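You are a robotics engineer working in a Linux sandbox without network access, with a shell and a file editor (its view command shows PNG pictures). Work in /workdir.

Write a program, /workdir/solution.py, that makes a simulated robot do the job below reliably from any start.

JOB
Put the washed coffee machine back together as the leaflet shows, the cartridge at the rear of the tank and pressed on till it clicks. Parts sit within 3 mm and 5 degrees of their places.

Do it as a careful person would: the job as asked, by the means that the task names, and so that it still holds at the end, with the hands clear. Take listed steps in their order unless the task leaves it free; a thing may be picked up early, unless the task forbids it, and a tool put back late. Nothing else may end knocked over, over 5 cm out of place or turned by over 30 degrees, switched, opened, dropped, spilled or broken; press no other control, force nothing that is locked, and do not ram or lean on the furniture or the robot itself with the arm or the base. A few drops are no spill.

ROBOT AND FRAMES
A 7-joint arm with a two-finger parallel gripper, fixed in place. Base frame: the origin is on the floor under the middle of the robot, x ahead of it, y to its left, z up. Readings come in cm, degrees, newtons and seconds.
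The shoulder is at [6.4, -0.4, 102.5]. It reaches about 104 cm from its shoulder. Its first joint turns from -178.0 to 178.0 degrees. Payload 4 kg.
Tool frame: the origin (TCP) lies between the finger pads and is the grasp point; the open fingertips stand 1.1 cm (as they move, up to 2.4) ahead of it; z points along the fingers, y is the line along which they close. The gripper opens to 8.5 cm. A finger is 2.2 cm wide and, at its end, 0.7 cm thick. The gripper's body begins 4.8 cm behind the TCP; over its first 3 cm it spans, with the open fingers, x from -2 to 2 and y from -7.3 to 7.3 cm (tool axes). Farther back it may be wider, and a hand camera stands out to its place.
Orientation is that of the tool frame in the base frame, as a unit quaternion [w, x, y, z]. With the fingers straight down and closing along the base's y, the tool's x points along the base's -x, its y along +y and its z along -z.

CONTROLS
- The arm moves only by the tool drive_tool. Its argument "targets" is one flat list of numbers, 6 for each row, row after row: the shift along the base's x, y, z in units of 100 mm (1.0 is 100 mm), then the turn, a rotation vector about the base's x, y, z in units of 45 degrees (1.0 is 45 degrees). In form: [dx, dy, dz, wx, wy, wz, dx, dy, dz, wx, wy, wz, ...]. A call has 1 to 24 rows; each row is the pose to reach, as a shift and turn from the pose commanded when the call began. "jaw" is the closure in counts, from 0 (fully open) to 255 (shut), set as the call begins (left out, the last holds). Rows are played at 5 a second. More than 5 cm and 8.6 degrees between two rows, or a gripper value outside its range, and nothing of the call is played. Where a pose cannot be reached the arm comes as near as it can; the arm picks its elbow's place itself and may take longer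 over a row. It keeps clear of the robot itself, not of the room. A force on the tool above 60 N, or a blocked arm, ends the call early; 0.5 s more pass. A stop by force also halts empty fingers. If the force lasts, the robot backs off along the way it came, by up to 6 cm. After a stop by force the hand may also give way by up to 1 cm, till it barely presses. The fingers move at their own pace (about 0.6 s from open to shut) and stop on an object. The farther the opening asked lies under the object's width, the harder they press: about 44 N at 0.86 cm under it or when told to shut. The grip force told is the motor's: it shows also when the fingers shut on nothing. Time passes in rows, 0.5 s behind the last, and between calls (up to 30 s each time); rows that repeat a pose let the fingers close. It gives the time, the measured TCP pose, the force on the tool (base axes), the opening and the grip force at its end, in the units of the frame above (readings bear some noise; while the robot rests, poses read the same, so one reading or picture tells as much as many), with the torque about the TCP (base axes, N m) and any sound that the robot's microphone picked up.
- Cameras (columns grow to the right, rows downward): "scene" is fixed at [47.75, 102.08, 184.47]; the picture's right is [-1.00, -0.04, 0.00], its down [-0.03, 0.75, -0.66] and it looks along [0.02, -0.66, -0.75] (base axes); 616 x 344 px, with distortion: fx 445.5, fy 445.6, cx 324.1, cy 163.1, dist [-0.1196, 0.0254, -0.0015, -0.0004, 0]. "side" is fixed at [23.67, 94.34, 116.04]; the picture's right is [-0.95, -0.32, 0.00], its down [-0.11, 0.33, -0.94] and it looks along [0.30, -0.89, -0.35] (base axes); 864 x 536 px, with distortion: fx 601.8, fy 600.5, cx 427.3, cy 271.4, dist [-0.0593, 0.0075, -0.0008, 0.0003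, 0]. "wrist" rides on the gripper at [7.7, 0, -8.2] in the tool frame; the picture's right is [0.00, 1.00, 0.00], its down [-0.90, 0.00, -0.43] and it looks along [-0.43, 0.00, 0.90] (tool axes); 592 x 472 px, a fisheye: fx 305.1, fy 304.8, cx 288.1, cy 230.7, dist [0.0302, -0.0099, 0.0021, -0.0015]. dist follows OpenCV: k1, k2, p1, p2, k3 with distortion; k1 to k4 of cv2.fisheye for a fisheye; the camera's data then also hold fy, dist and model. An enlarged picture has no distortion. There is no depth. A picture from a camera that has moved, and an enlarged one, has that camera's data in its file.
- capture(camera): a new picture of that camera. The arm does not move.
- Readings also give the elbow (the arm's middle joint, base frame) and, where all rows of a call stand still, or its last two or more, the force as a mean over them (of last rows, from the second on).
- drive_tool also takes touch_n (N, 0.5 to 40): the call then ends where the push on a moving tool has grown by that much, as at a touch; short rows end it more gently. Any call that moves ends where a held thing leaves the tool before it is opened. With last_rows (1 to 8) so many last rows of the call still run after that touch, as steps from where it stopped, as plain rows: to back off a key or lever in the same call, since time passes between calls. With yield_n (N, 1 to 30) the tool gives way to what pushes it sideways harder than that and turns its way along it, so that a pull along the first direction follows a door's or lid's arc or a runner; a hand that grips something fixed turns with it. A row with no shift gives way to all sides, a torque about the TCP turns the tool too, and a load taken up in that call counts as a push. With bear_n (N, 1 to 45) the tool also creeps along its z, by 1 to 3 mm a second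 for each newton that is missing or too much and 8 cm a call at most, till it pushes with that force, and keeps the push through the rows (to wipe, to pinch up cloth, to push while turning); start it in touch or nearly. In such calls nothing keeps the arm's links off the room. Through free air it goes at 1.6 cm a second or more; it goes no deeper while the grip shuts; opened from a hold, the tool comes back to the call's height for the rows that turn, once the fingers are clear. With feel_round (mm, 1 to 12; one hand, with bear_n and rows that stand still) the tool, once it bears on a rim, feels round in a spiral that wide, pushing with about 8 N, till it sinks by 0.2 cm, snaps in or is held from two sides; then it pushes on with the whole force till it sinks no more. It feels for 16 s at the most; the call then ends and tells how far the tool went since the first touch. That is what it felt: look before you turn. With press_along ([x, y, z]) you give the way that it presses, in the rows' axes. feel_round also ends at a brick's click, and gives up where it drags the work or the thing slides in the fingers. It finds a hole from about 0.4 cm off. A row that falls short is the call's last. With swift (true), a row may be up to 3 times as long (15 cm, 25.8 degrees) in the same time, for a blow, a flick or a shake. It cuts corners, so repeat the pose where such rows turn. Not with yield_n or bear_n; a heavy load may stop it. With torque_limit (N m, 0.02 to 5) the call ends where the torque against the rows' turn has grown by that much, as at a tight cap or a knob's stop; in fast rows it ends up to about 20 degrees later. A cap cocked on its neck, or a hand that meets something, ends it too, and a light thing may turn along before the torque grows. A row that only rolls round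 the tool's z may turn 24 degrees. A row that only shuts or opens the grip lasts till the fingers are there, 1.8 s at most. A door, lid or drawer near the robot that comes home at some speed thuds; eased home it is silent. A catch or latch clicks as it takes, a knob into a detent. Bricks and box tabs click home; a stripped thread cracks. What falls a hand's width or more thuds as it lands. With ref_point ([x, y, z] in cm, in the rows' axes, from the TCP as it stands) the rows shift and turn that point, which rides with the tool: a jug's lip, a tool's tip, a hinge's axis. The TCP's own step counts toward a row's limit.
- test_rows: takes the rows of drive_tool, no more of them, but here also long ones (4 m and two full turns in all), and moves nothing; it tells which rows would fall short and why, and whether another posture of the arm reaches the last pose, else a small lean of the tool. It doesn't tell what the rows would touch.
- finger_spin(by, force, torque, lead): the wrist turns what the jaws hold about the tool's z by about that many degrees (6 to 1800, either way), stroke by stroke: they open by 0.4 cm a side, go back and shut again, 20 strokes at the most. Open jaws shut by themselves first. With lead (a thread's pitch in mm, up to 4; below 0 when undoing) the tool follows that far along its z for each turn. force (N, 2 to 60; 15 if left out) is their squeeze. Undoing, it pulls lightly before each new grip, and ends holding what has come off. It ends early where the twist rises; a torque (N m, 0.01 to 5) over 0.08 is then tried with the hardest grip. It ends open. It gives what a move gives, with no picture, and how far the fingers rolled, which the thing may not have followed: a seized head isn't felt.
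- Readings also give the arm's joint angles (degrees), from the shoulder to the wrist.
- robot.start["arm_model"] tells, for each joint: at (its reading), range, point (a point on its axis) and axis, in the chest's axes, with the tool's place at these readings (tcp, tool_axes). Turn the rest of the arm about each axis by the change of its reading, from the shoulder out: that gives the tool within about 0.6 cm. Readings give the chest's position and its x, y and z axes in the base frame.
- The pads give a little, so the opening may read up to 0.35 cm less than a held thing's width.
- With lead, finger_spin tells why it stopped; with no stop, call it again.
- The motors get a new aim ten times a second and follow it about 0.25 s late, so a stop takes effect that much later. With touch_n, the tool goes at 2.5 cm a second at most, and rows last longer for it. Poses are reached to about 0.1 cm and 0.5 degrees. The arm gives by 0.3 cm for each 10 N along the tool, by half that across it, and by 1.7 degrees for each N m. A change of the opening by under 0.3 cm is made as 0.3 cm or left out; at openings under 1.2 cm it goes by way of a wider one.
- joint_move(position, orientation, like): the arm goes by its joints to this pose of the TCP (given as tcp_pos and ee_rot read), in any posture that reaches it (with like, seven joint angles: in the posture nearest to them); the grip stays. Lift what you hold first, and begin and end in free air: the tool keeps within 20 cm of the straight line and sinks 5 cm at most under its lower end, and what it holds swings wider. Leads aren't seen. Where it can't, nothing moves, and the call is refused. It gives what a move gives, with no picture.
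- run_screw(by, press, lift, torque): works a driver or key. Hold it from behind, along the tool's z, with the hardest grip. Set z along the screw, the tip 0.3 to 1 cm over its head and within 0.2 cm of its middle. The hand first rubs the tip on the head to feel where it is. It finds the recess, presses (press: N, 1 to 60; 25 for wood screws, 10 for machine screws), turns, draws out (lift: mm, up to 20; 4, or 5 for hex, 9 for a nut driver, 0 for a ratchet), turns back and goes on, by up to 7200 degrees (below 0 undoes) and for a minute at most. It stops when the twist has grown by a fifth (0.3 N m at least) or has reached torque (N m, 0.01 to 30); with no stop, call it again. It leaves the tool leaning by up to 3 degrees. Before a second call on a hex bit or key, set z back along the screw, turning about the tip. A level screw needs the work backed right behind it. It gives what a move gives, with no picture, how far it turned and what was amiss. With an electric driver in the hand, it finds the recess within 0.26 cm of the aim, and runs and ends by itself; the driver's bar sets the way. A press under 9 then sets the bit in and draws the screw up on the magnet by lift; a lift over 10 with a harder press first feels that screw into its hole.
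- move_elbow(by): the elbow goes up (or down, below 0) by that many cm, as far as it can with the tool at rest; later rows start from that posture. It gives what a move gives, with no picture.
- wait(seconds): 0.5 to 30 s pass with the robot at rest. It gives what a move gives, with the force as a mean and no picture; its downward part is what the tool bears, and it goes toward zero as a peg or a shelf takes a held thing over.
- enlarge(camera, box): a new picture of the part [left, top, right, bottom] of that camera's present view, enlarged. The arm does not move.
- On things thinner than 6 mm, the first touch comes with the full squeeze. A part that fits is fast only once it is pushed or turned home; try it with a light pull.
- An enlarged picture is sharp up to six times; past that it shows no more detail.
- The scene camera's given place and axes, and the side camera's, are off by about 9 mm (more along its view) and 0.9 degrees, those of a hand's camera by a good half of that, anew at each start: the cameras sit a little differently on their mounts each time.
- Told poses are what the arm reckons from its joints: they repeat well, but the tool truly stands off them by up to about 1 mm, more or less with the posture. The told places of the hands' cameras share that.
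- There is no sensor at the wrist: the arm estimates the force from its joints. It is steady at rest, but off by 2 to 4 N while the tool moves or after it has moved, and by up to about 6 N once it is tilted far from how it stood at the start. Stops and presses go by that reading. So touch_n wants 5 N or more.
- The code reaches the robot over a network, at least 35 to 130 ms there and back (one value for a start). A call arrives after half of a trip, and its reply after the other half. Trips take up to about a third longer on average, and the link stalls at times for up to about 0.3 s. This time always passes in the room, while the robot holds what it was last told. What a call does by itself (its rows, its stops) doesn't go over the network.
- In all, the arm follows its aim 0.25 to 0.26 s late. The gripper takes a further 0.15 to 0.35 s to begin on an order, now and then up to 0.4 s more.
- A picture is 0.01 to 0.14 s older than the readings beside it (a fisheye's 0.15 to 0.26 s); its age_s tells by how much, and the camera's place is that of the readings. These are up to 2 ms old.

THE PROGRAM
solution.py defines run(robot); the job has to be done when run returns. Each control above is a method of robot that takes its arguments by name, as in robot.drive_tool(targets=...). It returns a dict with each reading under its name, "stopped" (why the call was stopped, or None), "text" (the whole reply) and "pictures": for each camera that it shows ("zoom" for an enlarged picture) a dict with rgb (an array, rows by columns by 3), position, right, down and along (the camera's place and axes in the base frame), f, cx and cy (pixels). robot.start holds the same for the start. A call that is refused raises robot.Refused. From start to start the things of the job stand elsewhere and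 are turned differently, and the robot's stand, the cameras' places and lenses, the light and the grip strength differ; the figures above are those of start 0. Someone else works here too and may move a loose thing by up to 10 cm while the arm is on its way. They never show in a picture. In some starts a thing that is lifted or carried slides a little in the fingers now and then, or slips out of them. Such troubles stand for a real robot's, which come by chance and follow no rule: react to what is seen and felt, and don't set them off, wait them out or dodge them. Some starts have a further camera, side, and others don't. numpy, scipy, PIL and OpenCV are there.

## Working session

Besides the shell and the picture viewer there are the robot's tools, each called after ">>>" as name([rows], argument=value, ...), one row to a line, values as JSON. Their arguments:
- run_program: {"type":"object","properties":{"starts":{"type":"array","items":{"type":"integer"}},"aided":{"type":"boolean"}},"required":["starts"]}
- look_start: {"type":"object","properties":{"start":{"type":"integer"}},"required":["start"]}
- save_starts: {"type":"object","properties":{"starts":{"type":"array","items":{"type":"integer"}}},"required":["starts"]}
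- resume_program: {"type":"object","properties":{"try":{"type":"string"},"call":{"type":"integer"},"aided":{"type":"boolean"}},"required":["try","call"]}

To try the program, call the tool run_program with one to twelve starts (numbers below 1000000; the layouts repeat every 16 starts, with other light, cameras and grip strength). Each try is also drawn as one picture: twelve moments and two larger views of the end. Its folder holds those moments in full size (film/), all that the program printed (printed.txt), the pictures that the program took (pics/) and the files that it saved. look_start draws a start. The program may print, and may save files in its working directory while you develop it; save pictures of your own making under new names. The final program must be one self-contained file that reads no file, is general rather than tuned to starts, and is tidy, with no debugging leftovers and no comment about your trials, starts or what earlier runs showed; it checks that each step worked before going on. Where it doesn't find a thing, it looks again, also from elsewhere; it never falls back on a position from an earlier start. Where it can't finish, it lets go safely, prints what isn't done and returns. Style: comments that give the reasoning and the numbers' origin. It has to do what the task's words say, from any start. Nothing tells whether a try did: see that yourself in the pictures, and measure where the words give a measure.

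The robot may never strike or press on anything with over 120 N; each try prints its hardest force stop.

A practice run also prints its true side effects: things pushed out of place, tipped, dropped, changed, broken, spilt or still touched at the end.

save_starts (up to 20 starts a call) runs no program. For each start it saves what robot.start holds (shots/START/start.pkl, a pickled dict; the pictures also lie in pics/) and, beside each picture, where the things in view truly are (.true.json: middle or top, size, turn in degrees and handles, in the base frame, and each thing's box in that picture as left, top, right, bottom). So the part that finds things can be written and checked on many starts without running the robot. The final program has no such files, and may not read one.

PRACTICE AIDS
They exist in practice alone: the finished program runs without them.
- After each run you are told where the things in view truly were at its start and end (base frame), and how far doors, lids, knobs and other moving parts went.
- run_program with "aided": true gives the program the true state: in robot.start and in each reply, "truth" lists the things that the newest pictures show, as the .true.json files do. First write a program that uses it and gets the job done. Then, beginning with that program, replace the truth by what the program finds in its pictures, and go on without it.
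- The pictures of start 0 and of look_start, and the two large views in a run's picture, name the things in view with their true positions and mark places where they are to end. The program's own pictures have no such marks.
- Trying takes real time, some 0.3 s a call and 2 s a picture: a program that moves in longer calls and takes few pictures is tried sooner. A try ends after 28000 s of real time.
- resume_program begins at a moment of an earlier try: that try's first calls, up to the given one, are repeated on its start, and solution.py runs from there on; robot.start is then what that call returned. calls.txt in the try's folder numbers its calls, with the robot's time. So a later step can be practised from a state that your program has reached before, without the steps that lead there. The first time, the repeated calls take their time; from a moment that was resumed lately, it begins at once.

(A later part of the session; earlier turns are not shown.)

```bash
cd /workdir && cat src/c_vision.py
```

```text
from b_parts import *


# ----------------------------------------------------------------------------------------
# Pictures.
# ----------------------------------------------------------------------------------------
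def camera_pose(picture):
    return frame(picture['position'], picture['right'], picture['down'], picture['along'])


def lens_pixels(picture, points):
    """Where points, given in the camera's frame, fall in a picture that has lens distortion."""
    matrix = np.array([[picture['f'], 0, picture['cx']], [0, picture['fy'], picture['cy']], [0, 0, 1]])
    project = cv2.fisheye.projectPoints if picture['model'] == 'fisheye' else cv2.projectPoints
    points = np.ascontiguousarray(points, float).reshape(-1, 1, 3)
    return project(points, np.zeros(3), np.zeros(3), matrix, np.array(picture['dist'], float))[0][:, 0]


def sample(image, uv):
    """The image's values at the pixel positions in an array of rows by columns by 2."""
    uv = uv.astype(np.float32)
    return cv2.remap(image, uv[..., 0], uv[..., 1], cv2.INTER_LINEAR, borderMode=cv2.BORDER_REPLICATE)


def tones(rgb):
    """Log brightness, redness and blueness. A change of light or exposure only shifts these."""
    r, g, b = np.moveaxis(np.log(cv2.GaussianBlur(rgb.astype(np.float32), (0, 0), 1.0) + 8), -1, 0)
    return np.stack([(r + g + b) / 3, r - g, b - g], -1)


# How much the bare table varies in those three within a picture.
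TABLE_SPREAD = np.array([0.22, 0.025, 0.035], np.float32)


def table_likeness(tone, table):
    return np.exp(-0.5 * np.sum(((tone - table) / TABLE_SPREAD) ** 2, -1))


def table_tone(tone):
    """The commonest of the light ones among these tones: the floor and most parts are darker."""
    tone = tone[::len(tone) // 600 + 1]
    tone = tone[tone[:, 0] > np.percentile(tone[:, 0], 85) - 0.5]
    like = table_likeness(tone[:, None], tone)
    weights = like[like.sum(1).argmax()]
    return weights @ tone / weights.sum()


def find_table(pictures):
    """The table's frame: the rectangle of its size that covers most of what has its colour.
    That is the commonest light colour round the spot that the scene camera is aimed at."""
    span = np.arange(-170, 171.0)
    x, y = np.meshgrid(span, span)
    ground = np.stack([x, y, np.full_like(x, TABLE_HEIGHT)], -1)
    _, _, sight, eye = camera_pose(pictures['scene'])[:3].T
    aimed_at = np.linalg.norm(ground - eye - sight * (TABLE_HEIGHT - eye[2]) / sight[2], axis=-1) < 35
    evidence = np.zeros(x.shape, np.float32)
    for picture in (pictures['scene'], pictures['wrist']):
        local = apply(inv(camera_pose(picture)), ground)
        uv = lens_pixels(picture, local).reshape(*x.shape, 2)
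        seen = (local[..., 2] > 0.6 * np.linalg.norm(local, axis=-1)) & np.all(
            (uv > 0) & (uv < picture['rgb'].shape[1::-1]), -1)
        if seen[aimed_at].mean() > 0.25:
            tone = sample(tones(picture['rgb']), uv)
            # Things hide parts of the table, so another colour tells less than its own does.
            evidence += seen * (table_likeness(tone, table_tone(tone[seen & aimed_at])) - 0.15)
    best = (-np.inf, None)
    for yaw in range(0, 180, 2):
        turned = cv2.getRotationMatrix2D((170, 170), yaw, 1)
        cover = cv2.blur(cv2.warpAffine(evidence, turned, x.shape), tuple(2 * TABLE_HALF.astype(int) + 1))
        _, score, _, spot = cv2.minMaxLoc(cover)
        if score > best[0]:
            middle = cv2.invertAffineTransform(turned) @ [*spot, 1] - 170
            best = (score, shift(*middle, TABLE_HEIGHT) @ turn(Z, yaw))
    table = best[1]
    return table if table[:2, 1] @ table[:2, 3] > 0 else table @ turn(Z, 180)


class Camera:
    """The wrist camera. `mount` is how it truly sits against its told pose; see `fit`."""

    def __init__(self, robot, tool, table):
        self.robot, self.lens, self.table = robot, robot.start['pictures']['wrist'], table
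        self.on_tool = inv(tool) @ camera_pose(self.lens)
        self.mount = np.eye(4)

    def view(self, tool, opening, middle, radius):
        """An enlarged picture of the ball round `middle`, as far as the camera sees it."""
        local = apply(inv(tool @ self.on_tool), middle)
        size = np.array(self.lens['rgb'].shape[1::-1])
        half = np.clip(self.lens['f'] * np.arctan2(radius, np.linalg.norm(local)), 45, size[1] / 2 - 1)
        centre = np.clip(lens_pixels(self.lens, local)[0], half, size - half)
        box = [int(v) for v in (*(centre - half), *(centre + half))]
        picture = self.robot.enlarge(camera='wrist', box=box)['pictures']['zoom']
        return View(picture, self, tool, opening)


class View:
    """A picture without distortion, with the pose and opening that the hand had."""

    def __init__(self, picture, camera, tool, opening):
        self.rgb, self.camera, self.tool, self.maps = picture['rgb'], camera, tool, {}
        # The camera's told place is off against the TCP's by a millimetre or two that doesn't turn
        # with the hand, so it is reckoned from the TCP.
        self.told, self.f = camera_pose(picture), picture['f']
        self.told[:3, 3] = apply(tool, camera.on_tool[:3, 3])
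        self.centre = np.array([picture['cx'], picture['cy']])
        self.size = np.array(self.rgb.shape[1::-1])
        self.fingers = finger_model(round(opening, 1))
        # Bodies whose edges a search is to pass over.
        self.known = []

    @property
    def pose(self):
        return self.told @ self.camera.mount

    def light(self):
        """Log brightness makes edges in shade and in light alike; the offset holds the grain down."""
        return np.log(self.rgb.astype(np.float32) / 255 + 0.12)

    def tone(self):
        """The picture's tones less those of the table in it."""
        tone = tones(self.rgb)
        uv = np.stack(np.meshgrid(*[np.arange(4, size, 8) for size in self.size]), -1).reshape(-1, 2)
        table = self.camera.table
        spots = apply(inv(table), self.point_at(uv, table[2, 3]))
        uv = uv[np.all(np.abs(spots[:, :2]) < TABLE_HALF, 1)] if np.mean(np.abs(spots[:, :2]) < TABLE_HALF) > 0.6 else uv
        return tone - table_tone(tone[uv[:, 1], uv[:, 0]]).astype(np.float32)

    def point_at(self, uv, height):
        """Where the rays through these pixels reach that height."""
        pose = self.pose
        rays = (uv - self.centre) / self.f @ pose[:3, :2].T + pose[:3, 2]
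        return pose[:3, 3] + rays * (height - pose[2, 3]) / np.minimum(rays[..., 2:], -1e-3)

    def nears(self, body, more=0.0):
        """Whether the ball round a body, made larger by `more`, reaches into the picture."""
        middle = apply(body[1], body[0].middle)
        scale = self.scale(middle)
        off = np.abs(self.pixels(middle) - self.size / 2) - self.size / 2
        return scale < self.f / 3 and off.max() < (body[0].reach + more) * scale

    def pixels(self, points):
        local = apply(inv(self.pose), points)
        return local[..., :2] / np.maximum(local[..., 2:], 1e-3) * self.f + self.centre

    def scale(self, point):
        """Pixels to a centimetre at that point."""
        return self.f / max(apply(inv(self.pose), point)[2], 1e-3)

    def shows(self, points, bodies=()):
        """Which points are in the picture, and behind neither a finger nor a body (model, pose)."""
        uv = self.pixels(points)
        seen = np.all((uv > 3) & (uv < self.size - 4), 1)
        for model, pose in [(self.fingers, self.tool), *bodies]:
            back = inv(pose)
            seen[seen] = ~model.hides(apply(back, self.pose[:3, 3]), apply(back, points[seen]))
        return seen

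    def edges(self, body, others):
        """The body's visible edges, a point every 5 pixels: points and directions in its own frame."""
        model, pose = body
        middle = apply(pose, model.middle)
        contour = model.contour(apply(inv(pose), self.pose[:3, 3]), max(5 / self.scale(middle), model.reach / 60))
        seen = self.shows(apply(pose, contour['points']), [other for other in others if other is not body])
        return {key: value[seen] for key, value in contour.items()}

    def steps_across(self, uv, normals, reach):
        """The six strongest steps in colour along each normal: where (pixels), and how clear (0 to 1)."""
        offsets = np.arange(-reach, reach + 1.0)
        lines = uv[:, None] + offsets[:, None] * normals[:, None]
        beside = normals[:, None, ::-1] * [-1, 1]
        profile = sum(sample(self.light, lines + k * beside) for k in range(-2, 3)) / 5
        slope = np.linalg.norm(gaussian_filter1d(profile, 0.9, axis=1, order=1), axis=2)
        a, b, c = slope[:, :-2], slope[:, 1:-1], slope[:, 2:]
        peaks = np.where((b > a) & (b >= c), b, 0)
        places = offsets[1:-1] + np.clip(0.5 * (a - c) / np.minimum(a - 2 * b + c, -1e-9), -0.5, 0.5)
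        best = np.argsort(-peaks, 1)[:, :6]
        return np.take_along_axis(places, best, 1), np.take_along_axis(peaks, best, 1)


# ----------------------------------------------------------------------------------------
# Fitting a model's edges to pictures.
# ----------------------------------------------------------------------------------------
# The slope of log brightness, per pixel, at which an edge counts half: twice that of the grain.
FAINT_EDGE = 0.03
# A thing that is there has 0.6 to 0.9 of its edges borne out, a wrong guess mostly under 0.45.
GOOD, SURE, SEEN = 0.68, 0.58, 0.45


class Guess:
    """Bodies (model, pose) that move as one, and how far they may be off: `give` holds cm and
    degrees along and about the axes of the frame `about`, and `likely` such steps to other likely poses.
    `fit` corrects the poses, and sets `support` to the share of their edges that the pictures bear out."""

    def __init__(self, bodies, give, about, likely=()):
        self.bodies, self.give, self.about, self.likely = list(bodies), np.array(give, float), about, list(likely)
        self.motion, self.support, self.count = np.eye(4), 0.0, 0

    @property
    def pose(self):
        return self.bodies[0][1]

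    def move(self, motion):
        self.bodies = [(model, motion @ pose) for model, pose in self.bodies]
        self.about, self.motion = motion @ self.about, motion @ self.motion


def fit(views, guesses, others, spread=0.5, calibrate=False):
    """Moves the guesses till their edges lie on those in the pictures; `others` may hide them.
    `spread` is how far from its model edge a picture edge is looked for at first (cm). With
    `calibrate`, which takes views from several sides, the camera's mount and the height that
    all the guesses stand at are corrected too."""
    camera = views[0].camera
    # The mount is said to be off by about 0.5 cm and 0.5 degrees.
    give = np.concatenate([guess.give for guess in guesses] + [calibrate * np.r_[[0.6] * 6, 2.0]])
    weights, total = 1 / np.maximum(give, 1e-4) ** 2, np.zeros(len(give))
    for step, width in enumerate(np.geomspace(spread, 0.04, 4 + int(4 * spread ** 0.5 * (1 + calibrate)))):
        if step % 2 == 0:
            bodies = [body for guess in guesses for body in guess.bodies] + others
            edges = [(view, g, b, view.edges(body, bodies)) for view in views
                     for g, guess in enumerate(guesses) for b, body in enumerate(guess.bodies) if view.nears(body)]
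        rows = []
        for view, g, b, edge in edges:
            if len(edge['points']) > 3:
                own, common, *found = edge_rows(view, guesses[g].bodies[b][1], edge, guesses[g].about, width)
                slopes = np.zeros((len(own), len(give)))
                slopes[:, 6 * g:6 * g + 6], slopes[:, -7:] = own, common
                rows.append((slopes, *found, np.full(len(own), g)))
        if not rows:
            return
        slopes, offsets, strength, widths, owner = (np.concatenate(column) for column in zip(*rows))
        clear = strength ** 2 / (strength ** 2 + FAINT_EDGE ** 2)
        change = np.zeros(len(give))
        for _ in range(4):
            # Each point weighs the steps near it, strong ones more, against having no edge at all.
            nearness = np.exp(-0.5 * ((offsets - (slopes @ change)[:, None]) / widths[:, None]) ** 2)
            belief = clear * (1 + np.minimum(strength / 0.1, 2)) * nearness
            belief /= belief.sum(1, keepdims=True) + 0.15
            # Neighbouring points share their errors, so ten of them count as one.
            weighted = slopes.T / widths ** 2 / 10
            change = np.linalg.solve(weighted * belief.sum(1) @ slopes + np.diag(weights),
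                                     weighted @ np.sum(belief * offsets, 1) - weights * total)
        total += change
        borne_out = np.max(clear * nearness ** 0.5, 1)
        for g, guess in enumerate(guesses):
            guess.move(shift(0, 0, change[-1]) @ guess.about @ twist(change[6 * g:6 * g + 6]) @ inv(guess.about))
            guess.count = np.sum(owner == g)
            # A few points prove little: ten without an edge are counted in.
            guess.support = borne_out[owner == g].sum() / (guess.count + 10)
        if calibrate:
            camera.mount = camera.mount @ twist(change[-7:-1])


def refine(views, guess, others, spread):
    """The best of several fits of a guess. The first keeps to the nearest edges, as a wide search
    may slide onto a neighbouring line; the others have to do clearly better. While the fit is
    poor, more are begun at the likely poses, and to either side along each way that the guess may give."""
    steps = guess.likely + [sign * 1.5 * guess.give * axis for axis in np.eye(6)[guess.give > 0.1] for sign in (-1, 1)]
    best = None
    for count, (step, width) in enumerate([(np.zeros(6), 0.12), (np.zeros(6), spread)] + [(s, 0.25) for s in steps]):
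        if count > 1 and best.support > GOOD:
            break
        trial = copy.copy(guess)
        trial.move(guess.about @ twist(step) @ inv(guess.about))
        fit(views, [trial], others, width)
        if best is None or trial.support > best.support + 0.03:
            best = trial
    return best


def edge_rows(view, pose, edge, about, width):
    """For each edge point: how it moves across its edge with its body's pose, and with the mount
    and the height; the steps found across it (cm), their strengths, and the width they count in."""
    points = apply(pose, edge['points'])
    uv = view.pixels(points)
    tangent = unit(view.pixels(points + 0.01 * edge['tangent'] @ pose[:3, :3].T) - uv)
    normals = tangent[:, ::-1] * [-1, 1]
    local = apply(inv(view.pose), points)
    scale = view.f / local[:, 2]
    offsets, strength = view.steps_across(uv, normals, min(int(3 * width * scale.mean()) + 4, 120))
    across = np.column_stack([normals, -np.sum(normals * local[:, :2], 1) / local[:, 2]])
    turned = across @ (inv(about) @ view.pose)[:3, :3].T
    own = np.hstack([turned, np.radians(np.cross(apply(inv(about), points), turned))])
    common = np.column_stack([-across, -np.radians(np.cross(local, across)), across @ view.pose[2, :3]])
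    return own, common, offsets / scale[:, None], strength, np.maximum(width, 1 / scale)


# ----------------------------------------------------------------------------------------
# Searching pictures for a part.
# ----------------------------------------------------------------------------------------
# The parts' colours as ranges of the three tones less the table's, from pictures in varied light.
COLOURS = {
    'dark': [(-9, -0.6), (-0.09, 0.02), (-0.02, 0.2)],
    'brown': [(-9, -0.5), (0.08, 0.55), (-0.4, 0.02)],
    'gold': [(-9, 9), (0.05, 0.7), (-9, -0.45)],
    'red': [(-1.5, 9), (0.22, 9), (-0.15, 0.15)],
    'blue': [(-1.5, 9), (-9, -0.16), (0.2, 9)],
    'teal': [(-1.1, -0.3), (-0.25, -0.06), (0.03, 0.2)],
    'glass': [(-0.7, -0.1), (-0.14, -0.03), (0.0, 0.08)],
    'steel': [(-0.9, 9), (-0.06, 0.005), (0.025, 0.13)],
    'white': [(-0.7, 9), (-0.035, 0.005), (0.025, 0.08)],
    'paper': [(-1.5, 9), (-0.06, 0.03), (0.025, 0.13)],
}
DIRECTIONS = 8
# A search covers tiles of this many cells to either side; a cell is a 22nd of the part's reach.
TILE = 20


def colour_match(tone, colour):
    """1 inside the colour's ranges, falling to 0 a little outside them."""
    low, high = np.array(COLOURS[colour], np.float32).T
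    outside = np.maximum(low - tone, tone - high) / np.array([0.25, 0.03, 0.02], np.float32)
    return np.clip(1 - outside.max(-1), 0, 1)


def colour_support(views, body, others):
    """The share of the body's visible surface that has its colour in the pictures. Glass has it only
    with the table behind it."""
    model, pose = body
    points, face = model.surface(300)
    points, matches = apply(pose, points), [np.zeros(3)]
    for view in filter(lambda view: view.nears(body), views):
        seen = model.facing(apply(inv(pose), view.pose[:3, 3]))[face]
        seen[seen] = view.shows(points[seen], [body, *others])
        clear = seen & (model.colours[face] == 'glass')
        seen[clear] = view.shows(view.point_at(view.pixels(points[clear]), view.camera.table[2, 3]), others)
        tone = sample(view.tone, view.pixels(points)[None])[0]
        matches += [colour_match(tone[seen & (model.colours[face] == colour)], colour)
                    for colour in set(model.colours)]
    return float(np.concatenate(matches).mean())


def edge_directions(run):
    """The numbers of the maps for edges that run along these steps in a picture."""
    return np.round(np.arctan2(run[..., 0], -run[..., 1]) / np.pi * DIRECTIONS).astype(int) % DIRECTIONS


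def known_edges(view, size):
    """For each direction, where in the picture, shrunk to that size, the known bodies have an edge."""
    known = np.zeros((DIRECTIONS, *size[::-1]), bool)
    for body in filter(view.nears, view.known):
        edge = view.edges(body, view.known)
        uv, ahead = (view.pixels(apply(body[1], edge['points'] + step * edge['tangent'])) for step in (0, 0.01))
        column, row = (uv * size / view.size).astype(int).T
        known[edge_directions(ahead - uv), row, column] = True
    return maximum_filter(known, (3, 5, 5), mode=('wrap', 'constant', 'constant'))


def feature_maps(view, level):
    """The picture, shrunk by 2 ** (level / 2), as maps of how well each spot suits an edge of
    each direction, each colour, and the lack of each colour (0 to 100)."""
    if level not in view.maps:
        size = tuple(np.round(view.size / 2 ** (level / 2)).astype(int))
        light = cv2.resize(view.light, size, interpolation=cv2.INTER_AREA)
        gx, gy = (cv2.Sobel(light, cv2.CV_32F, *order) / 8 for order in ((1, 0), (0, 1)))
        power = np.sum(gx ** 2 + gy ** 2, -1)
        maps = []
        for angle in np.arange(DIRECTIONS) * np.pi / DIRECTIONS:
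            share = np.sum((gx * np.cos(angle) + gy * np.sin(angle)) ** 2, -1) / (power + 1e-9)
            edge = cv2.dilate(share ** 3 * power / (power + (1.5 * FAINT_EDGE) ** 2), np.ones((3, 3)))
            # Where there are edges all round, as in print, one more means little.
            maps.append(edge - 0.5 * cv2.blur(edge, (15, 15)))
        maps = list(np.where(known_edges(view, size), np.minimum(maps, 0.15), maps))
        tone = cv2.resize(view.tone, size, interpolation=cv2.INTER_AREA)
        colours = [colour_match(tone, colour) for colour in COLOURS]
        maps = (100 * np.clip(maps + colours + [1 - colour for colour in colours], 0, 1)).astype(np.uint8)
        view.maps[level] = np.pad(maps, ((0, 0), (2 * TILE + 1,) * 2, (2 * TILE + 1,) * 2), constant_values=20)
    return view.maps[level]


@functools.lru_cache(maxsize=None)
def template(model, direction):
    """A model as seen from a direction: 64 edge points, their directions, and 48 points for
    colour with their maps' numbers, the last 16 of them just outside the outline."""
    eye = model.middle + 6 * model.reach * unit(direction)
    contour = model.contour(eye, model.reach / 25)
    points, face = model.surface(400)
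    seen = model.facing(eye)[face] & ~model.hides(eye, points)
    beside = contour['points'] + contour['out'] * model.reach / 8
    free = ~model.hides(eye, beside + model.reach * unit(beside - eye) * 2)

    def evenly(among, count):
        return np.flatnonzero(among)[np.linspace(0, np.sum(among) - 1, count).astype(int)]

    edge, inside, outside = evenly(np.ones(len(free)), 64), evenly(seen, 32), evenly(free, 16)
    maps = [DIRECTIONS + list(COLOURS).index(model.colours[f]) for f in np.r_[face[inside], contour['face'][outside]]]
    return (contour['points'][edge], contour['tangent'][edge], np.concatenate([points[inside], beside[outside]]),
            np.array(maps) + len(COLOURS) * (np.arange(48) >= 32))


def tile_scores(view, model, poses, cell, tile):
    """Slides the pictures of a model at these poses, which share their middle, by up to `tile` steps
    of about a cell each way. Returns the scores by pose, row and column, and the step in pixels."""
    middle = apply(poses[0], model.middle)
    level = max(0, round(2 * np.log2(cell * view.scale(middle))))
    maps, zoom = feature_maps(view, level), 2 ** (level / 2)
    sights = np.einsum('nji,j->ni', poses[:, :3, :3], unit(view.pose[:3, 3] - middle))
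    points, tangents, spots, spot_maps = (np.array(column) for column in zip(
        *[template(model, tuple(sight)) for sight in np.round(3 * sights)]))

    def pixels(local):
        return view.pixels(local @ poses[:, :3, :3].transpose(0, 2, 1) + poses[:, None, :3, 3])

    edge_maps = edge_directions(pixels(points + 0.01 * tangents) - pixels(points))
    windows = np.lib.stride_tricks.sliding_window_view(maps, (2 * tile + 1,) * 2, axis=(1, 2))
    corner = np.round((pixels(np.concatenate([points, spots], 1)) + 0.5) / zoom + 2 * TILE - tile + 0.5).astype(int)
    corner = np.clip(corner, 0, np.array(windows.shape[2:0:-1]) - 1)
    return windows[np.hstack([edge_maps, spot_maps]), corner[..., 1], corner[..., 0]].sum(1, dtype=np.uint16), zoom


def match_tile(view, model, poses, cell):
    """The best score and pose of a model that is slid over a level tile."""
    middle = apply(poses[0], model.middle)
    scores, zoom = tile_scores(view, model, poses, cell, TILE)
    best, row, column = np.unravel_index(scores.argmax(), scores.shape)
    found = view.point_at(view.pixels(middle) + zoom * (np.array([column, row]) - TILE), middle[2])
    return int(scores.max()), shift(found - middle) @ poses[best]


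def search(views, part, rests, around, radius, table):
    """Rough poses of a part resting on the table within the radius, the best first."""
    model = part.model
    cell = max(model.reach / 22, 0.17)
    pitch = 1.8 * TILE * cell
    span = np.arange(-np.ceil(radius / pitch - 0.5), np.ceil(radius / pitch - 0.5) + 1) * pitch
    found = []
    for rest in rests:
        # Turning an upright part by a turn that leaves it the same shows nothing new.
        turns = part.turns if abs(rest[2, 2]) > 0.99 else 1
        turned = np.array([turn(Z, yaw) @ rest for yaw in (np.arange(0, 360 / turns, 7.5) if turns else [0])])
        for x, y in itertools.product(span, span):
            spot = apply(inv(table), around)[:2] + (x, y)
            if np.hypot(x, y) < radius + pitch / 2 and np.all(np.abs(spot) < TABLE_HALF + pitch / 4):
                poses = shift(apply(table, (*spot, 0))) @ turned
                middle = apply(poses[0], model.middle)
                found += [match_tile(view, model, poses, cell) for view in views
                          if view.nears((model, poses[0]), pitch / 2 - model.reach)
                          and view.scale(middle) * cell > 0.7]
    return [pose for _, pose in sorted(found, key=lambda match: -match[0])]


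@functools.lru_cache(maxsize=None)
def all_turns(part):
    """A part, with its middle on the origin, turned every way in steps of about 15 degrees."""
    slants = np.degrees(np.arccos(np.linspace(1, -1, 190)))
    return np.array([turn(Z, 137.5 * k) @ turn(Y, slant) @ turn(Z, spin) @ shift(-part.model.middle)
                     for k, slant in enumerate(slants) for spin in (np.arange(0, 360 / part.turns, 15) if part.turns else [0])])


def search_anyhow(views, part, around, radius, others, height):
    """Rough poses of a part that lies on or in other things, within the radius; the best first.
    Neither its height nor its tilt is known, so space is searched cube by cube in all views together."""
    model, turned, found = part.model, all_turns(part), []
    cell, points = model.reach / 14, model.surface(40)[0]
    cube = cell * (np.indices((15, 15, 15)).reshape(3, -1).T - 7)
    count = int(np.ceil(radius / (15 * cell) - 0.5))

    def gaps(spots):
        return np.min([body.distance(apply(inv(place), spots)) for body, place in others], 0)

    for centre in around + 15 * cell * (np.indices((2 * count + 1,) * 3).reshape(3, -1).T - count):
        seeing = [view for view in views if view.nears((model, shift(centre - model.middle)), -model.reach / 2)]
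        if len(seeing) < 2 or gaps(centre[None])[0] > 2 * model.reach:
            continue
        spots = centre + cube
        spots = spots[(spots[:, 2] > height + 0.3) & (np.abs(gaps(spots) - model.reach / 2) < model.reach / 2 + 1)]
        for poses in np.array_split(shift(centre) @ turned, len(turned) // 190) if len(spots) else []:
            total = 0
            for view in seeing:
                scores, zoom = tile_scores(view, model, poses, cell, 12)
                column, row = np.clip(np.round((view.pixels(spots) - view.pixels(centre)) / zoom).astype(int) + 12, 0, 24).T
                total = total + scores[:, row, column] / np.float32(len(seeing))
            found += [(total[k].max(), shift(spots[total[k].argmax()] - centre) @ poses[k])
                      for k in np.argsort(-total.max(1))[:12]]
    for _, pose in sorted(found, key=lambda match: -match[0]):
        surface = apply(pose, points)
        if surface[:, 2].min() > height - 3 * cell and abs(gaps(surface).min()) < 3 * cell:
            yield pose
```

```bash
cd /workdir && W=200 ./lg 024_start1041 535 580 'zzzz' | head -120
```

```text
[ 535 1054.9] . drive 3 [54.12 28.84 98.24] F [ 1.2 -0.8 0.5] w 1.81 q [ 33 43 0 55 5 89 -51] 
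[ 536 1058.3] . joint 0 [57. 21.83 97.34] F [ 0.8 1.7 -0.2] w 1.81 q [ 24 41 -1 61 4 84 -12] 
[ 537 1060.2] . drive 3 [ 57.03 21.79 104.27] F [ 0.3 -1.2 1.6] w 1.81 q [ 24 40 -1 50 4 95 -12] 
[ 538 1063.3] . joint 0 [ 59.76 15.2 103.09] F [ 0.1 -1.3 0.2] w 1.81 q [17 38 0 54 2 90 24] 
[ 539 1065.1] . drive 3 [ 59.72 15.21 110.24] F [-1.8 0.3 -0.1] w 1.81 q [ 17 39 0 39 2 104 25] 
[ 540 1069.1] . joint 0 [ 63.86 5.05 110.38] F [-0.6 -0.9 0.5] w 1.81 q [ 4 40 -2 37 1 102 78] 
[ 541 1069.1] view 541
[ 541 1069.1] > refit machine
[ 541 1069.1] fit machine sup 0.80 n 973 moved [-0.1 0.12 -0. ] [-0. -0. 0.08]
[ 541 1069.1] fit machine sup 0.80 n 971 moved [-0.1 0.12 -0. ] [-0. -0. 0.07]
[ 541 1069.1] < refit 0.18165313406656397 machine: d[-0.1 0.06 -0.03] yaw -0.2 tilt 0.0/0 (0.7s)
[ 542 1069.1] view 542
[ 542 1069.1] fit block sup 0.78 n 136 moved [-0.01 0.19 -0. ] [ 0. -0. -0.24]
[ 542 1069.1] fit outlet arm sup 0.68 n 43 moved [ 0.22 0.07 -0. ] [-0. 0. -0.03]
[ 543 1078.4] . drive 7 {'touch_n': 12.0} [63.94 5.01 91.45] F [ 0.3 -0.9 -0.3] w 1.81 q [ 4 43 -2 67 1 70 78] 
[ 543 1078.4] > line_up scoop
[ 544 1078.4] view 544
[ 544 1078.4] > refit_held
[ 544 1078.4] fit scoop sup 0.00 n 0 moved [0. 0. 0.] [-0. -0. 0.]
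[ 544 1078.4] fit scoop sup 0.00 n 0 moved [0. 0. 0.] [0. 0. 0.]
[ 544 1078.4] fit scoop sup 0.00 n 0 moved [0. 0. 0.] [-0. 0. 0.]
[ 544 1078.4] fit scoop sup 0.00 n 0 moved [0. 0. 0.] [-0. -0. -0.]
[ 544 1078.4] fit scoop sup 0.00 n 0 moved [0. 0. 0.] [-0. 0. 0.]
[ 544 1078.4] fit scoop sup 0.00 n 0 moved [0. 0. 0.] [0. 0. 0.]
[ 544 1078.4] fit scoop sup 0.00 n 0 moved [0. 0. 0.] [0. 0. 0.]
[ 544 1078.4] fit scoop sup 0.00 n 0 moved [0. 0. 0.] [-0. 0. 0.]
[ 544 1078.4] fit scoop sup 0.00 n 0 moved [0. 0. 0.] [-0. -0. -0.]
[ 544 1078.4] fit scoop sup 0.00 n 0 moved [0. 0. 0.] [-0. 0. 0.]
[ 544 1078.4] fit scoop sup 0.00 n 0 moved [0. 0. 0.] [0. 0. 0.]
[ 544 1078.4] < refit_held 0.0 scoop: d[ 0.02 -0.04 -0.02] yaw -0.1 tilt 0.1/0 (0.1s)
[ 544 1078.4] <! line_up Trouble("the scoop isn't seen where it was in the hand")
[ 544 1078.4] <! put Trouble("the scoop isn't seen where it was in the hand")
[ 544 1078.4] PRINT Trying again: the scoop isn't seen where it was in the hand.
[ 544 1078.4] > put scoop
[ 544 1078.4] > next_step
[ 544 1078.4] < next_step machine[0f2.0 c2.6] grips [-0.04 0.01 8.28]a90w1.8/c0.0 (0.1s)
[ 544 1078.4] > travel
[ 545 1079.6] . joint 0 [63.78 5.12 91.58] F [1.4 0. 0.3] w 1.81 q [ 5 43 0 68 0 70 79] 
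[ 546 1079.6] view 546
[ 546 1079.6] > refit machine
[ 546 1079.6] fit machine sup 0.79 n 262 moved [ 0.02 -0.03 0. ] [ 0. -0. 0.07]
[ 546 1079.6] fit machine sup 0.80 n 258 moved [ 0.02 -0.03 0. ] [ 0. -0. 0.08]
[ 546 1079.6] < refit 0.051679321183023735 machine: d[-0.08 0.03 -0.03] yaw -0.1 tilt 0.0/0 (0.4s)
[ 547 1079.6] view 547
[ 547 1079.6] fit outlet arm sup 0.79 n 74 moved [-0.11 -0.06 0. ] [-0. -0. -0.04]
[ 548 1081.2] . drive 1 {'touch_n': 12.0} [63.8 5.13 91.54] F [1.4 0.2 0.3] w 1.81 q [ 5 43 0 68 0 70 79] 
[ 548 1081.2] > line_up scoop
[ 549 1081.2] view 549
[ 549 1081.2] > refit_held
[ 549 1081.2] fit scoop sup 0.44 n 10 moved [-0. -0. 0.] [-0. 0.01 0.02]
[ 549 1081.2] fit scoop sup 0.41 n 8 moved [-0.01 -0. 0.01] [-0.01 0.03 0.11]
[ 549 1081.2] fit scoop sup 0.31 n 5 moved [-0. 0.02 0. ] [0.06 0.03 0.14]
[ 549 1081.2] fit scoop sup 0.46 n 10 moved [-0. 0.01 -0. ] [0.03 0.03 0.05]
[ 549 1081.2] fit scoop sup 0.26 n 4 moved [ 0. 0.03 -0.03] [ 0.14 -0.03 -0.06]
[ 549 1081.2] fit scoop sup 0.51 n 13 moved [ 0. 0. -0.01] [ 0. 0.04 -0.06]
[ 549 1081.2] fit scoop sup 0.00 n 0 moved [0. 0. 0.] [0. 0. 0.]
[ 549 1081.2] fit scoop sup 0.00 n 0 moved [0. 0. 0.] [-0. 0. 0.]
[ 549 1081.2] fit scoop sup 0.31 n 5 moved [-0.01 0.02 0.01] [0.09 0.05 0.22]
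[ 549 1081.2] fit scoop sup 0.00 n 0 moved [0. 0. 0.] [-0. 0. 0.]
[ 549 1081.2] fit scoop sup 0.39 n 7 moved [-0.01 0.02 0.01] [0.08 0.04 0.19]
[ 549 1081.2] < refit_held 0.5112417901735723 scoop: d[0.12 1.29 0.15] yaw -0.1 tilt 17.9/0 (0.2s)
[ 549 1081.2] > refit machine
[ 549 1081.2] fit machine sup 0.85 n 77 moved [-0.03 0.02 -0. ] [-0. -0. -0.13]
[ 549 1081.2] fit machine sup 0.85 n 77 moved [-0.03 0.02 0. ] [-0. -0. -0.15]
[ 549 1081.2] < refit 0.06998306971866167 machine: d[-0.11 0.05 -0.03] yaw -0.2 tilt 0.0/0 (0.3s)
[ 549 1081.2] < line_up None scoop: d[0.12 1.29 0.15] yaw -0.1 tilt 17.9/0; machine: d[-0.11 0.05 -0.03] yaw -0.2 tilt 0.0/0 (0.6s)
[ 549 1081.2] <! put Trouble('the scoop is 0.6 cm and 18 degrees off its line')
[ 549 1081.2] PRINT Trying again: the scoop is 0.6 cm and 18 degrees off its line.
[ 549 1081.2] > put scoop
[ 549 1081.2] > next_step
[ 549 1081.2] < next_step block[18 c0.1] block[0 c0.0] machine[0f2.0 c2.6] grips [0.14 0.01 8.32]a90w1.8/c0.0 [0. 0. 8.25]a90w1.8/c0.7 (2.0s)
[ 549 1081.2] > travel
[ 550 1087.3] . drive 5 [ 63.8 5.14 106.92] F [ 1.5 -0.4 -1.4] w 1.81 q [ 5 39 0 45 0 95 79] 
[ 551 1088.8] . drive 2 [ 63.76 5.15 109.94] F [ 0.3 -2.7 -0.1] w 1.81 q [ 5 40 0 38 0 102 79] 
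[ 552 1090.8] . joint 0 [ 58.54 16.84 104.07] F [ 0.8 -2. 0.7] w 1.81 q [22 39 1 52 7 95 65] 
[ 553 1092.3] . joint 0 [53.54 28.14 98.18] F [-2.2 -1.2 -0.6] w 1.81 q [39 45 2 54 13 92 51] 
[ 554 1092.3] view 554
[ 554 1092.3] > refit block
[ 554 1092.3] fit block sup 0.80 n 383 moved [-0.02 0.12 -0. ] [0. 0. 0.03]
[ 554 1092.3] fit block sup 0.80 n 383 moved [-0.02 0.12 -0. ] [0. 0. 0.03]
[ 554 1092.3] < refit 0.1279163132685798 (0.1s)
[ 555 1092.3] view 555
[ 555 1092.3] fit machine sup 0.86 n 174 moved [ 0.04 -0.07 -0. ] [ 0. -0. -0.18]
[ 556 1097.3] . drive 5 {'touch_n': 12.0} [53.45 28.07 89.09] F [-1.2 -0.7 -0.6] w 1.81 q [39 48 1 65 14 78 48] 
[ 556 1097.3] > line_up scoop
[ 557 1097.3] view 557
[ 557 1097.3] > refit_held
[ 557 1097.3] fit scoop sup 0.37 n 135 moved [ 0.03 -0.01 -0.01] [-0.18 -0.34 -0.01]
[ 557 1097.3] fit scoop sup 0.50 n 127 moved [ 0.03 -0.23 0.2 ] [ 0.31 -0.81 0.37]
[ 557 1097.3] fit scoop sup 0.54 n 110 moved [-0.04 -0.2 0.08] [-0.32 0.18 0.25]
[ 557 1097.3] fit scoop sup 0.49 n 143 moved [ 0.01 -0.17 0.34] [ 2.14 -0.3 0.31]
[ 557 1097.3] fit scoop sup 0.76 n 94 moved [-0.05 -0.04 -0.01] [-0.03 0.27 0.12]
[ 557 1097.3] fit scoop sup 0.32 n 164 moved [-0.01 -0.29 0.11] [-0.77 0.1 0.07]
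[ 557 1097.3] fit scoop sup 0.38 n 134 moved [ 0.06 -0.25 0.02] [-2.52 -0.89 0.09]
[ 557 1097.3] fit scoop sup 0.45 n 115 moved [-0.03 -0.38 0.24] [-1.9 0.19 0.35]
[ 557 1097.3] fit scoop sup 0.37 n 148 moved [ 0.05 -0.36 -0.07] [-3.65 -0.63 0.02]
[ 557 1097.3] fit scoop sup 0.73 n 93 moved [-0.04 -0.26 0.35] [0.13 0.37 0.37]
[ 557 1097.3] fit scoop sup 0.28 n 172 moved [-0. -0.01 -0.06] [-0.89 -0.02 -0.11]
[ 557 1097.3] < refit_held 0.7582584086964103 scoop: d[-0.06 -0.06 0. ] yaw 0.5 tilt 17.8/18 (0.3s)
[ 557 1097.3] > refit block
[ 557 1097.3] fit block sup 0.76 n 351 moved [-0.01 -0.13 -0. ] [ 0. 0. -0.08]
[ 557 1097.3] fit block sup 0.76 n 351 moved [-0.01 -0.13 -0. ] [ 0. 0. -0.08]
[ 557 1097.3] < refit 0.1470254933256163 (0.1s)
[ 557 1097.3] < line_up None scoop: d[-0.06 -0.06 0. ] yaw 0.5 tilt 17.8/18; machine: d[-0.11 0.05 -0.03] yaw -0.2 tilt 0.0/0 (0.4s)
[ 557 1097.3] <! put Trouble('the scoop is 0.5 cm and 18 degrees off its line')
[ 557 1097.3] PRINT Trying again: the scoop is 0.5 cm and 18 degrees off its line.
[ 557 1097.3] > put scoop
[ 557 1097.3] > next_step
[ 557 1097.3] < next_step machine[0f2.0 c2.7] grips [-0.07 0.04 8.31]a90w1.8/c0.0 (0.1s)
[ 557 1097.3] > travel
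[ 558 1100.1] . drive 5 [ 53.44 28.06 103.75] F [ 0.3 -0.2 -2.6] w 1.81 q [ 38 43 0 46 14 101 54] 
[ 559 1101.9] . joint 0 [ 56. 22.5 100.73] F [-1.6 -1.1 -0.8] w 1.81 q [30 41 -1 56 11 91 59] 
[ 560 1103.5] . drive 2 [ 55.99 22.49 104.04] F [ 0.9 -0.8 -0.9] w 1.81 q [30 40 -1 50 11 97 60] 
[ 561 1105.4] . joint 0 [ 60.24 13.08 102.55] F [0.5 0. 0.3] w 1.81 q [15 38 -2 56 6 89 70] 
[ 562 1107.2] . drive 3 [ 60.24 13.08 110.21] F [ 0.1 -0.9 -1.9] w 1.81 q [ 15 39 -2 40 6 104 71] 
[ 563 1108.9] . joint 0 [ 63.84 5.14 107.31] F [-1. -1.1 0.9] w 1.81 q [ 5 39 -1 45 0 96 78] 
[ 564 1108.9] view 564
[ 564 1108.9] > refit machine
[ 564 1108.9] fit machine sup 0.76 n 927 moved [ 0.11 -0.07 0. ] [-0. -0. 0.05]
[ 564 1108.9] fit machine sup 0.76 n 927 moved [ 0.11 -0.07 0. ] [-0. -0. 0.09]
```

```bash
cd /workdir && W=200 ./lg 024_start1041 564 660 'fit |view|> ' | head -130; cd dev && python3 show.py 024_start1041 541 544 549 567 569 575 >/dev/null 2>&1
```

```text
[ 566 1117.0] . drive 6 {'touch_n': 12.0} [63.8 5.22 91.61] F [0.9 1.1 0.8] w 1.81 q [ 4 43 -2 68 1 70 78] 
[ 567 1117.0] < refit_held 0.4698492514296075 scoop: d[ 0.02 0.55 -0.11] yaw -0.7 tilt 8.0/0 (0.2s)
[ 567 1117.0] < line_up None scoop: d[ 0.02 0.55 -0.11] yaw -0.7 tilt 8.0/0; machine: d[-0.08 0.02 -0.03] yaw -0.2 tilt 0.0/0 (0.6s)
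[ 568 1119.2] . drive 4 [63.81 5.33 91.61] F [ 0.8 -1.6 2.2] w 1.81 q [10 44 2 66 7 72 73] 
[ 569 1119.2] < refit_held 0.47010405423677576 scoop: d[ 0.02 0.49 -0.22] yaw -0.1 tilt 0.5/8 (0.2s)
[ 569 1119.2] < line_up None scoop: d[ 0.02 0.49 -0.22] yaw -0.1 tilt 0.5/8; machine: d[-0.08 0.02 -0.03] yaw -0.2 tilt 0.0/0 (0.7s)
[ 570 1121.2] . drive 3 [63.86 5.47 91.52] F [ 0.1 -1. 0.8] w 1.81 q [10 44 2 65 7 73 73] 
[ 571 1123.4] . drive 8 {'touch_n': 7.0} [63.82 5.35 90.14] F [ 1.2 -2.4 4.4] w 1.81 q [10 45 2 67 7 70 73] 
[ 572 1125.8] . drive 9 {'touch_n': 7.0} [63.78 5.34 89.3 ] F [ 0.1 -1.9 1.5] w 1.81 q [10 45 2 67 7 70 72] 
[ 572 1125.8] < lower 0 (0.0s)
[ 573 1127.8] . drive 5 {'jaw': 180} [63.81 5.44 89.24] F [ 0.68 -1. -0.4 ] w 2.48 q [10 45 2 68 7 69 72] 
[ 574 1129.6] . drive 6 [63.86 5.88 92.24] F [-2.1 -2.6 -1.4] w 2.48 q [10 44 1 65 7 73 72] 
[ 574 1129.6] < put scoop: d[-0.01 0.57 -4.43] yaw -0.2 tilt 0.0/8; machine: d[-0.08 0.02 -0.03] yaw -0.2 tilt 0.0/0 (5.3s)
[ 575 1129.6] < settle 0.6175020024624814 scoop: d[2.3 1.97 4.37] yaw 5.1 tilt 1.1/73 (0.1s)
[ 575 1129.6] < measure (np.float64(0.6175020024624814), np.True_) scoop: d[2.3 1.97 4.37] yaw 5.1 tilt 1.1/73 (0.2s)
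[ 576 1131.4] . drive 3 [63.84 5.88 97.03] F [-0.8 -0.6 -0.8] w 2.48 q [10 42 1 60 7 80 73] 
[ 577 1132.5] . drive 2 [ 63.79 5.84 100.04] F [ 0.2 -2. -0.1] w 2.48 q [10 41 1 55 7 85 74] 
[ 578 1136.8] . joint 0 [ 58.05 4.09 102.49] F [-0.1 0.6 2. ] w 2.48 q [ 4 22 1 84 -2 63 7] 
[ 579 1139.2] . drive 5 {'jaw': 0} [ 58.06 4.09 102.49] F [-0.07 0.6 1.96] w 8.53 q [ 4 22 1 83 -2 63 8] 
[ 580 1140.0] . drive 1 {'touch_n': 12.0} [ 58.03 4.09 102.47] F [0.9 0.2 1.5] w 8.53 q [ 4 22 1 84 -2 62 7] 
[ 582 1143.5] . joint 0 [54.5 -0.12 99.96] F [ 0.8 -1.4 0. ] w 8.53 q [-19 16 2 111 -50 46 0] 
[ 583 1144.3] . drive 1 {'touch_n': 12.0} [54.53 -0.08 99.87] F [ 0.4 -0.7 0.5] w 8.53 q [-18 16 2 110 -49 47 -1] 
[ 585 1147.9] . joint 0 [48.99 5.62 94.87] F [-1.5 0.3 3.1] w 8.53 q [ 5 19 0 103 -5 52 12] 
[ 586 1150.9] . joint 0 [ 56.07 9.61 101.03] F [-1.1 -1. 0.5] w 8.53 q [28 22 -2 96 40 59 23] 
[ 587 1151.7] . drive 1 {'touch_n': 12.0} [ 56.06 9.59 101.04] F [-1.1 -1. 0.5] w 8.53 q [28 22 -2 96 40 59 23] 
[ 588 1151.7] < settle 0 scoop: d[2.35 2.03 4.37] yaw 5.0 tilt 1.1/73 (0.4s)
[ 588 1151.7] < measure (0, np.True_) scoop: d[2.35 2.03 4.37] yaw 5.0 tilt 1.1/73 (1.1s)
[ 588 1151.7] <! sits Trouble('the scoop is not in its seat')
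[ 588 1151.7] PRINT Trying again: the scoop is not in its seat.
[ 589 1158.7] . joint 0 [ 62.85 1.35 118.87] F [ 0.9 -1.9 0.3] w 8.53 q [ 0 30 0 40 -2 98 9] 
[ 590 1159.5] . drive 1 {'touch_n': 12.0} [ 62.81 1.45 118.98] F [ 0.9 -1.4 -0.1] w 8.53 q [ 0 30 0 40 -2 98 9] 
[ 591 1159.5] < find_in_holder False machine: d[-0.04 0.08 -0.03] yaw -0.3 tilt 0.0/0 (0.0s)
[ 591 1159.5] < find True machine: d[-0.06 0.07 -0.03] yaw -0.2 tilt 0.0/0 (1.4s)
[ 592 1163.7] . joint 0 [ 58.07 4.1 107.32] F [ 0.4 -0.1 0.7] w 8.53 q [ 3 21 -1 77 -1 71 6] 
[ 593 1164.5] . drive 1 {'touch_n': 12.0} [ 58.08 4.09 107.24] F [-1. -0.9 0.8] w 8.53 q [ 2 21 -1 77 -1 70 6] 
[ 594 1164.5] < find_in_holder False (0.3s)
[ 594 1164.5] < find True scoop: d[-5.37 19.62 -1.98] yaw 77.9 tilt 83.1/73 (1.0s)
[ 595 1169.3] . joint 0 [52.55 22.91 94.75] F [ 0.7 -2.6 -0.5] w 8.53 q [31 29 -1 87 13 59 52] 
[ 596 1170.2] . drive 1 {'touch_n': 12.0} [52.57 22.85 94.86] F [-0.1 -1.8 0.2] w 8.53 q [31 29 -1 87 13 59 52] 
[ 598 1173.8] . joint 0 [48.04 21.73 93.39] F [-0.3 0.8 1.9] w 8.53 q [ 36 17 -1 118 39 25 100] 
[ 599 1174.6] . drive 1 {'touch_n': 12.0} [48.01 21.69 93.34] F [-0.8 -1.1 -1.1] w 8.53 q [ 36 16 -1 119 40 24 100] 
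[ 600 1174.6] < find False scoop: d[-5.37 19.62 -1.98] yaw 77.9 tilt 83.1/73 (0.3s)
[ 600 1174.6] < find False (0.9s)
[ 601 1181.5] . joint 0 [ 48.78 -10.06 101.73] F [ 1.4 -0.5 1.3] w 8.53 q [-37 14 2 109 -45 59 9] 
[ 602 1182.3] . drive 1 {'touch_n': 12.0} [ 48.72 -10.12 101.75] F [ 1.8 -2.1 -0.6] w 8.53 q [-37 14 2 108 -45 60 9] 
[ 604 1185.5] . joint 0 [45.19 4.11 96.63] F [ 1.1 -1.1 2.3] w 8.53 q [ 3 18 0 100 -4 65 12] 
[ 605 1188.3] . joint 0 [ 50.24 19.67 102.85] F [1.9 0.6 0.4] w 8.53 q [44 23 0 91 36 70 15] 
[ 606 1189.1] . drive 1 {'touch_n': 12.0} [ 50.27 19.58 102.86] F [-0.4 0.9 -0.5] w 8.53 q [44 23 0 91 37 70 14] 
[ 607 1189.1] < find_in_holder False (1.2s)
[ 607 1189.1] < find False (5.1s)
[ 608 1198.6] . joint 0 [ 57.97 4.09 100.55] F [0.7 0. 0.6] w 8.53 q [ 5 23 2 86 -2 59 8] 
[ 609 1199.4] . drive 1 {'touch_n': 12.0} [ 57.96 4.12 100.55] F [0.8 0. 0.7] w 8.53 q [ 5 23 2 86 -2 59 8] 
[ 611 1203.1] . joint 0 [53.55 -1.65 97.33] F [ 0.8 -0.4 0.1] w 8.53 q [-22 18 1 114 -52 45 6] 
[ 612 1203.9] . drive 1 {'touch_n': 12.0} [53.56 -1.45 97.34] F [-0.3 0.5 0.4] w 8.53 q [-22 18 1 114 -52 45 6] 
[ 613 1203.9] < find_in_holder False (0.6s)
[ 614 1208.1] . joint 0 [ 58.06 4.13 114.59] F [ 0.4 -1.7 -0.5] w 8.53 q [ 3 21 -1 64 -1 84 6] 
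[ 615 1208.9] . drive 1 {'touch_n': 12.0} [ 58.09 4.09 114.46] F [ 0.5 -0.4 -0.1] w 8.53 q [ 3 21 -1 63 -1 85 6] 
[ 617 1213.8] . joint 0 [ 56.87 1.94 114.09] F [ 1. 0.3 -0.5] w 8.53 q [ -1 17 2 71 -8 79 -68] 
[ 618 1214.6] . drive 1 {'touch_n': 12.0} [ 56.81 1.86 114.13] F [ 1. -0.3 0.1] w 8.53 q [ -1 16 2 71 -8 79 -68] 
[ 620 1223.0] . joint 0 [ 58.77 8.07 114.57] F [ 1.6 -1.8 1.1] w 8.53 q [11 25 -3 58 9 89 77] 
[ 621 1223.8] . drive 1 {'touch_n': 12.0} [ 58.83 7.98 114.47] F [ 1.7 -1.2 0.8] w 8.53 q [11 25 -3 57 10 90 77] 
[ 622 1223.8] < find True scoop: d[0. 0.05 0.14] yaw 3.7 tilt 71.5/73 (181.8s)
[ 623 1258.4] . joint 0 [50.14 -4.68 92.6 ] F [0.3 0.8 1.2] w 8.53 q [-33 22 0 122 -65 45 50] 
[ 624 1259.6] . drive 3 {'touch_n': 12.0} [50.15 -4.67 91.93] F [-0.1 0.7 2.3] w 8.53 q [-33 23 0 122 -66 44 52] 
[ 626 1261.0] . drive 2 [50.18 -4.71 92.63] F [-0.1 1.8 -0.3] w 8.53 q [-33 22 0 122 -65 45 50] 
[ 627 1264.9] . joint 0 [36.59 3.58 85.4 ] F [0.5 0. 1.1] w 8.53 q [ 5 24 1 119 -4 48 2] 
[ 628 1268.8] . joint 0 [50.19 10.99 92.7 ] F [-0.8 -0.9 -1.5] w 8.53 q [ 41 26 1 115 57 51 -49] 
[ 629 1270.0] . drive 3 {'touch_n': 12.0} [50.19 10.99 91.74] F [ 0.6 -1.3 -0.2] w 8.53 q [ 41 27 1 116 59 49 -51] 
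[ 630 1270.0] < find True scoop: d[-0.06 0.13 -0.05] yaw -1.4 tilt 72.3/73 (2.8s)
[ 630 1270.0] < next_step t[18 c1.8] t[0 c0.7] t[50 c1.2] machine[40 c2.5] grips [0. 0.5 3. ]a0w0.8/c1.2 [ 0. -0.39 3.82]a0w0.8/c2.5 (4.1s)
[ 631 1278.5] . drive 3 [50.12 11.01 98.79] F [-0.9 -0.2 -1. ] w 8.53 q [ 40 19 -1 110 52 57 -39] 
[ 632 1281.6] . joint 0 [57.42 3.94 94.19] F [-0.7 -0.7 0.5] w 8.53 q [ 7 23 0 101 8 39 -24] 
[ 633 1283.9] . drive 5 {'jaw': 201} [57.41 3.96 94.2 ] F [-0.7 -0.65 0.45] w 1.81 q [ 7 23 0 101 8 39 -24] 
[ 637 1290.2] . drive 5 {'touch_n': 12.0} [57.42 4. 83.89] F [-0.4 -1. -1.1] w 1.81 q [ 9 33 2 108 9 22 -27] 
[ 639 1293.6] . drive 13 {'touch_n': 7.0} [58.42 3.38 80.62] F [ 1.5 1.1 -0.1] w 1.81 q [ 3 37 -2 109 8 16 -22] 
[ 641 1296.5] . drive 10 {'touch_n': 7.0} [59.16 3.51 78.41] F [-0.8 -0.2 0.2] w 1.81 q [ 1 40 -3 108 7 14 -21] 
[ 642 1298.5] . drive 5 {'jaw': 255} [59.16 3.51 78.41] F [-0.7 -0.34 0.7 ] w 0.81 q [ 1 40 -3 108 7 14 -21] 
[ 643 1299.9] . drive 4 {'touch_n': 20} [59.2 3.51 79.57] F [ 0. -0.3 2.4] w 0.81 q [ 1 39 -4 108 7 16 -20] 
[ 644 1299.9] < refit_held 0.8710550373333926 scoop: d[0.01 0.08 0.04] yaw 0.3 tilt 72.5/73 (0.4s)
[ 644 1299.9] < take scoop: d[0.01 0.08 0.04] yaw 0.3 tilt 72.5/73; machine: d[-0.06 0.15 -0.03] yaw -0.2 tilt 0.0/0 (6.1s)
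[ 644 1299.9] < next_step t[0 c0.5] t[50 c1.3] machine[40 c2.5] grips [0.04 0.41 2.96]a-0w0.8/c0.0 [ 0. -0.39 3.82]a0w0.8/c2.5 (2.3s)
[ 645 1308.1] . drive 4 {'touch_n': 12.0} [59.19 3.55 81.56] F [ 1. 0. -0.9] w 0.81 q [ 0 37 -4 107 7 19 -20] 
[ 645 1308.1] <! travel Trouble('there is no free way for the arm')
[ 645 1308.1] <! put Trouble('there is no free way for the arm')
[ 645 1308.1] PRINT Trying again: there is no free way for the arm.
[ 645 1308.1] < next_step t[0 c0.5] t[50 c1.2] machine[40 c2.5] grips [0.04 0.41 2.96]a-0w0.8/c0.0 [ 0. -0.39 3.82]a0w0.8/c2.5 (2.3s)
[ 646 1313.7] . drive 7 [ 59.12 3.49 102.76] F [-1.1 -0.3 0.8] w 0.81 q [ -2 20 -7 89 3 54 -16] 
[ 647 1316.1] . joint 0 [55.85 -5.53 95.17] F [-0.5 -0.4 0.4] w 0.81 q [ -6 25 1 94 -1 53 -42] 
[ 648 1318.6] . joint 0 [ 52.49 -14.8 93.48] F [0.2 0.4 2. ] w 0.81 q [-18 30 0 88 0 62 -72] 
[ 651 1324.0] . drive 6 {'touch_n': 12.0} [ 52.53 -14.75 83.31] F [ 2. -1.3 -0.7] w 0.0 q [-18 38 0 95 -1 47 -71] stopped in row 4: the held thing left the tool; the commanded pose is now the measured
[ 651 1324.0] PRINT HEARD 651 thud scoop
[ 652 1326.1] . drive 5 {'jaw': 222} [ 52.53 -14.71 83.31] F [ 1.65 -0.96 -0.48] w 1.08 q [-18 38 0 95 -1 47 -71] [('heard', 'thud')]
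[ 652 1326.1] PRINT HEARD 652 thud None
[ 652 1326.1] <! travel Trouble('the scoop has slipped out of the fingers')
[ 652 1326.1] <! put Trouble('the scoop has slipped out of the fingers')
[ 652 1326.1] PRINT Trying again: the scoop has slipped out of the fingers.
[ 653 1327.7] . drive 3 [ 52.53 -14.74 91. ] F [ 0.6 -0.6 0.4] w 1.08 q [-18 32 1 90 -1 59 -71] 
[ 654 1332.8] . joint 0 [ 46.85 -15.33 107.28] F [-0.7 2. -0.9] w 1.08 q [-23 9 0 92 -3 67 13] 
[ 655 1335.2] . drive 5 {'jaw': 0} [ 46.85 -15.33 107.28] F [-1.14 1.76 -0.27] w 8.48 q [-23 9 0 92 -3 67 14] 
[ 656 1336.1] . drive 1 {'touch_n': 12.0} [ 46.85 -15.48 107.3 ] F [-0.4 0.5 0.5] w 8.48 q [-23 10 0 92 -2 67 13] 
[ 657 1336.1] < find_in_holder False (0.0s)
[ 657 1336.1] < find False (1.0s)
[ 658 1340.4] . joint 0 [ 32.69 -22.03 102.29] F [0.5 1.4 1.7] w 8.48 q [-60 2 11 121 -42 61 0] 
[ 659 1341.2] . drive 1 {'touch_n': 12.0} [ 32.77 -22.06 102.39] F [-0.1 0.3 0.9] w 8.48 q [-60 1 11 122 -42 60 -1] 
```

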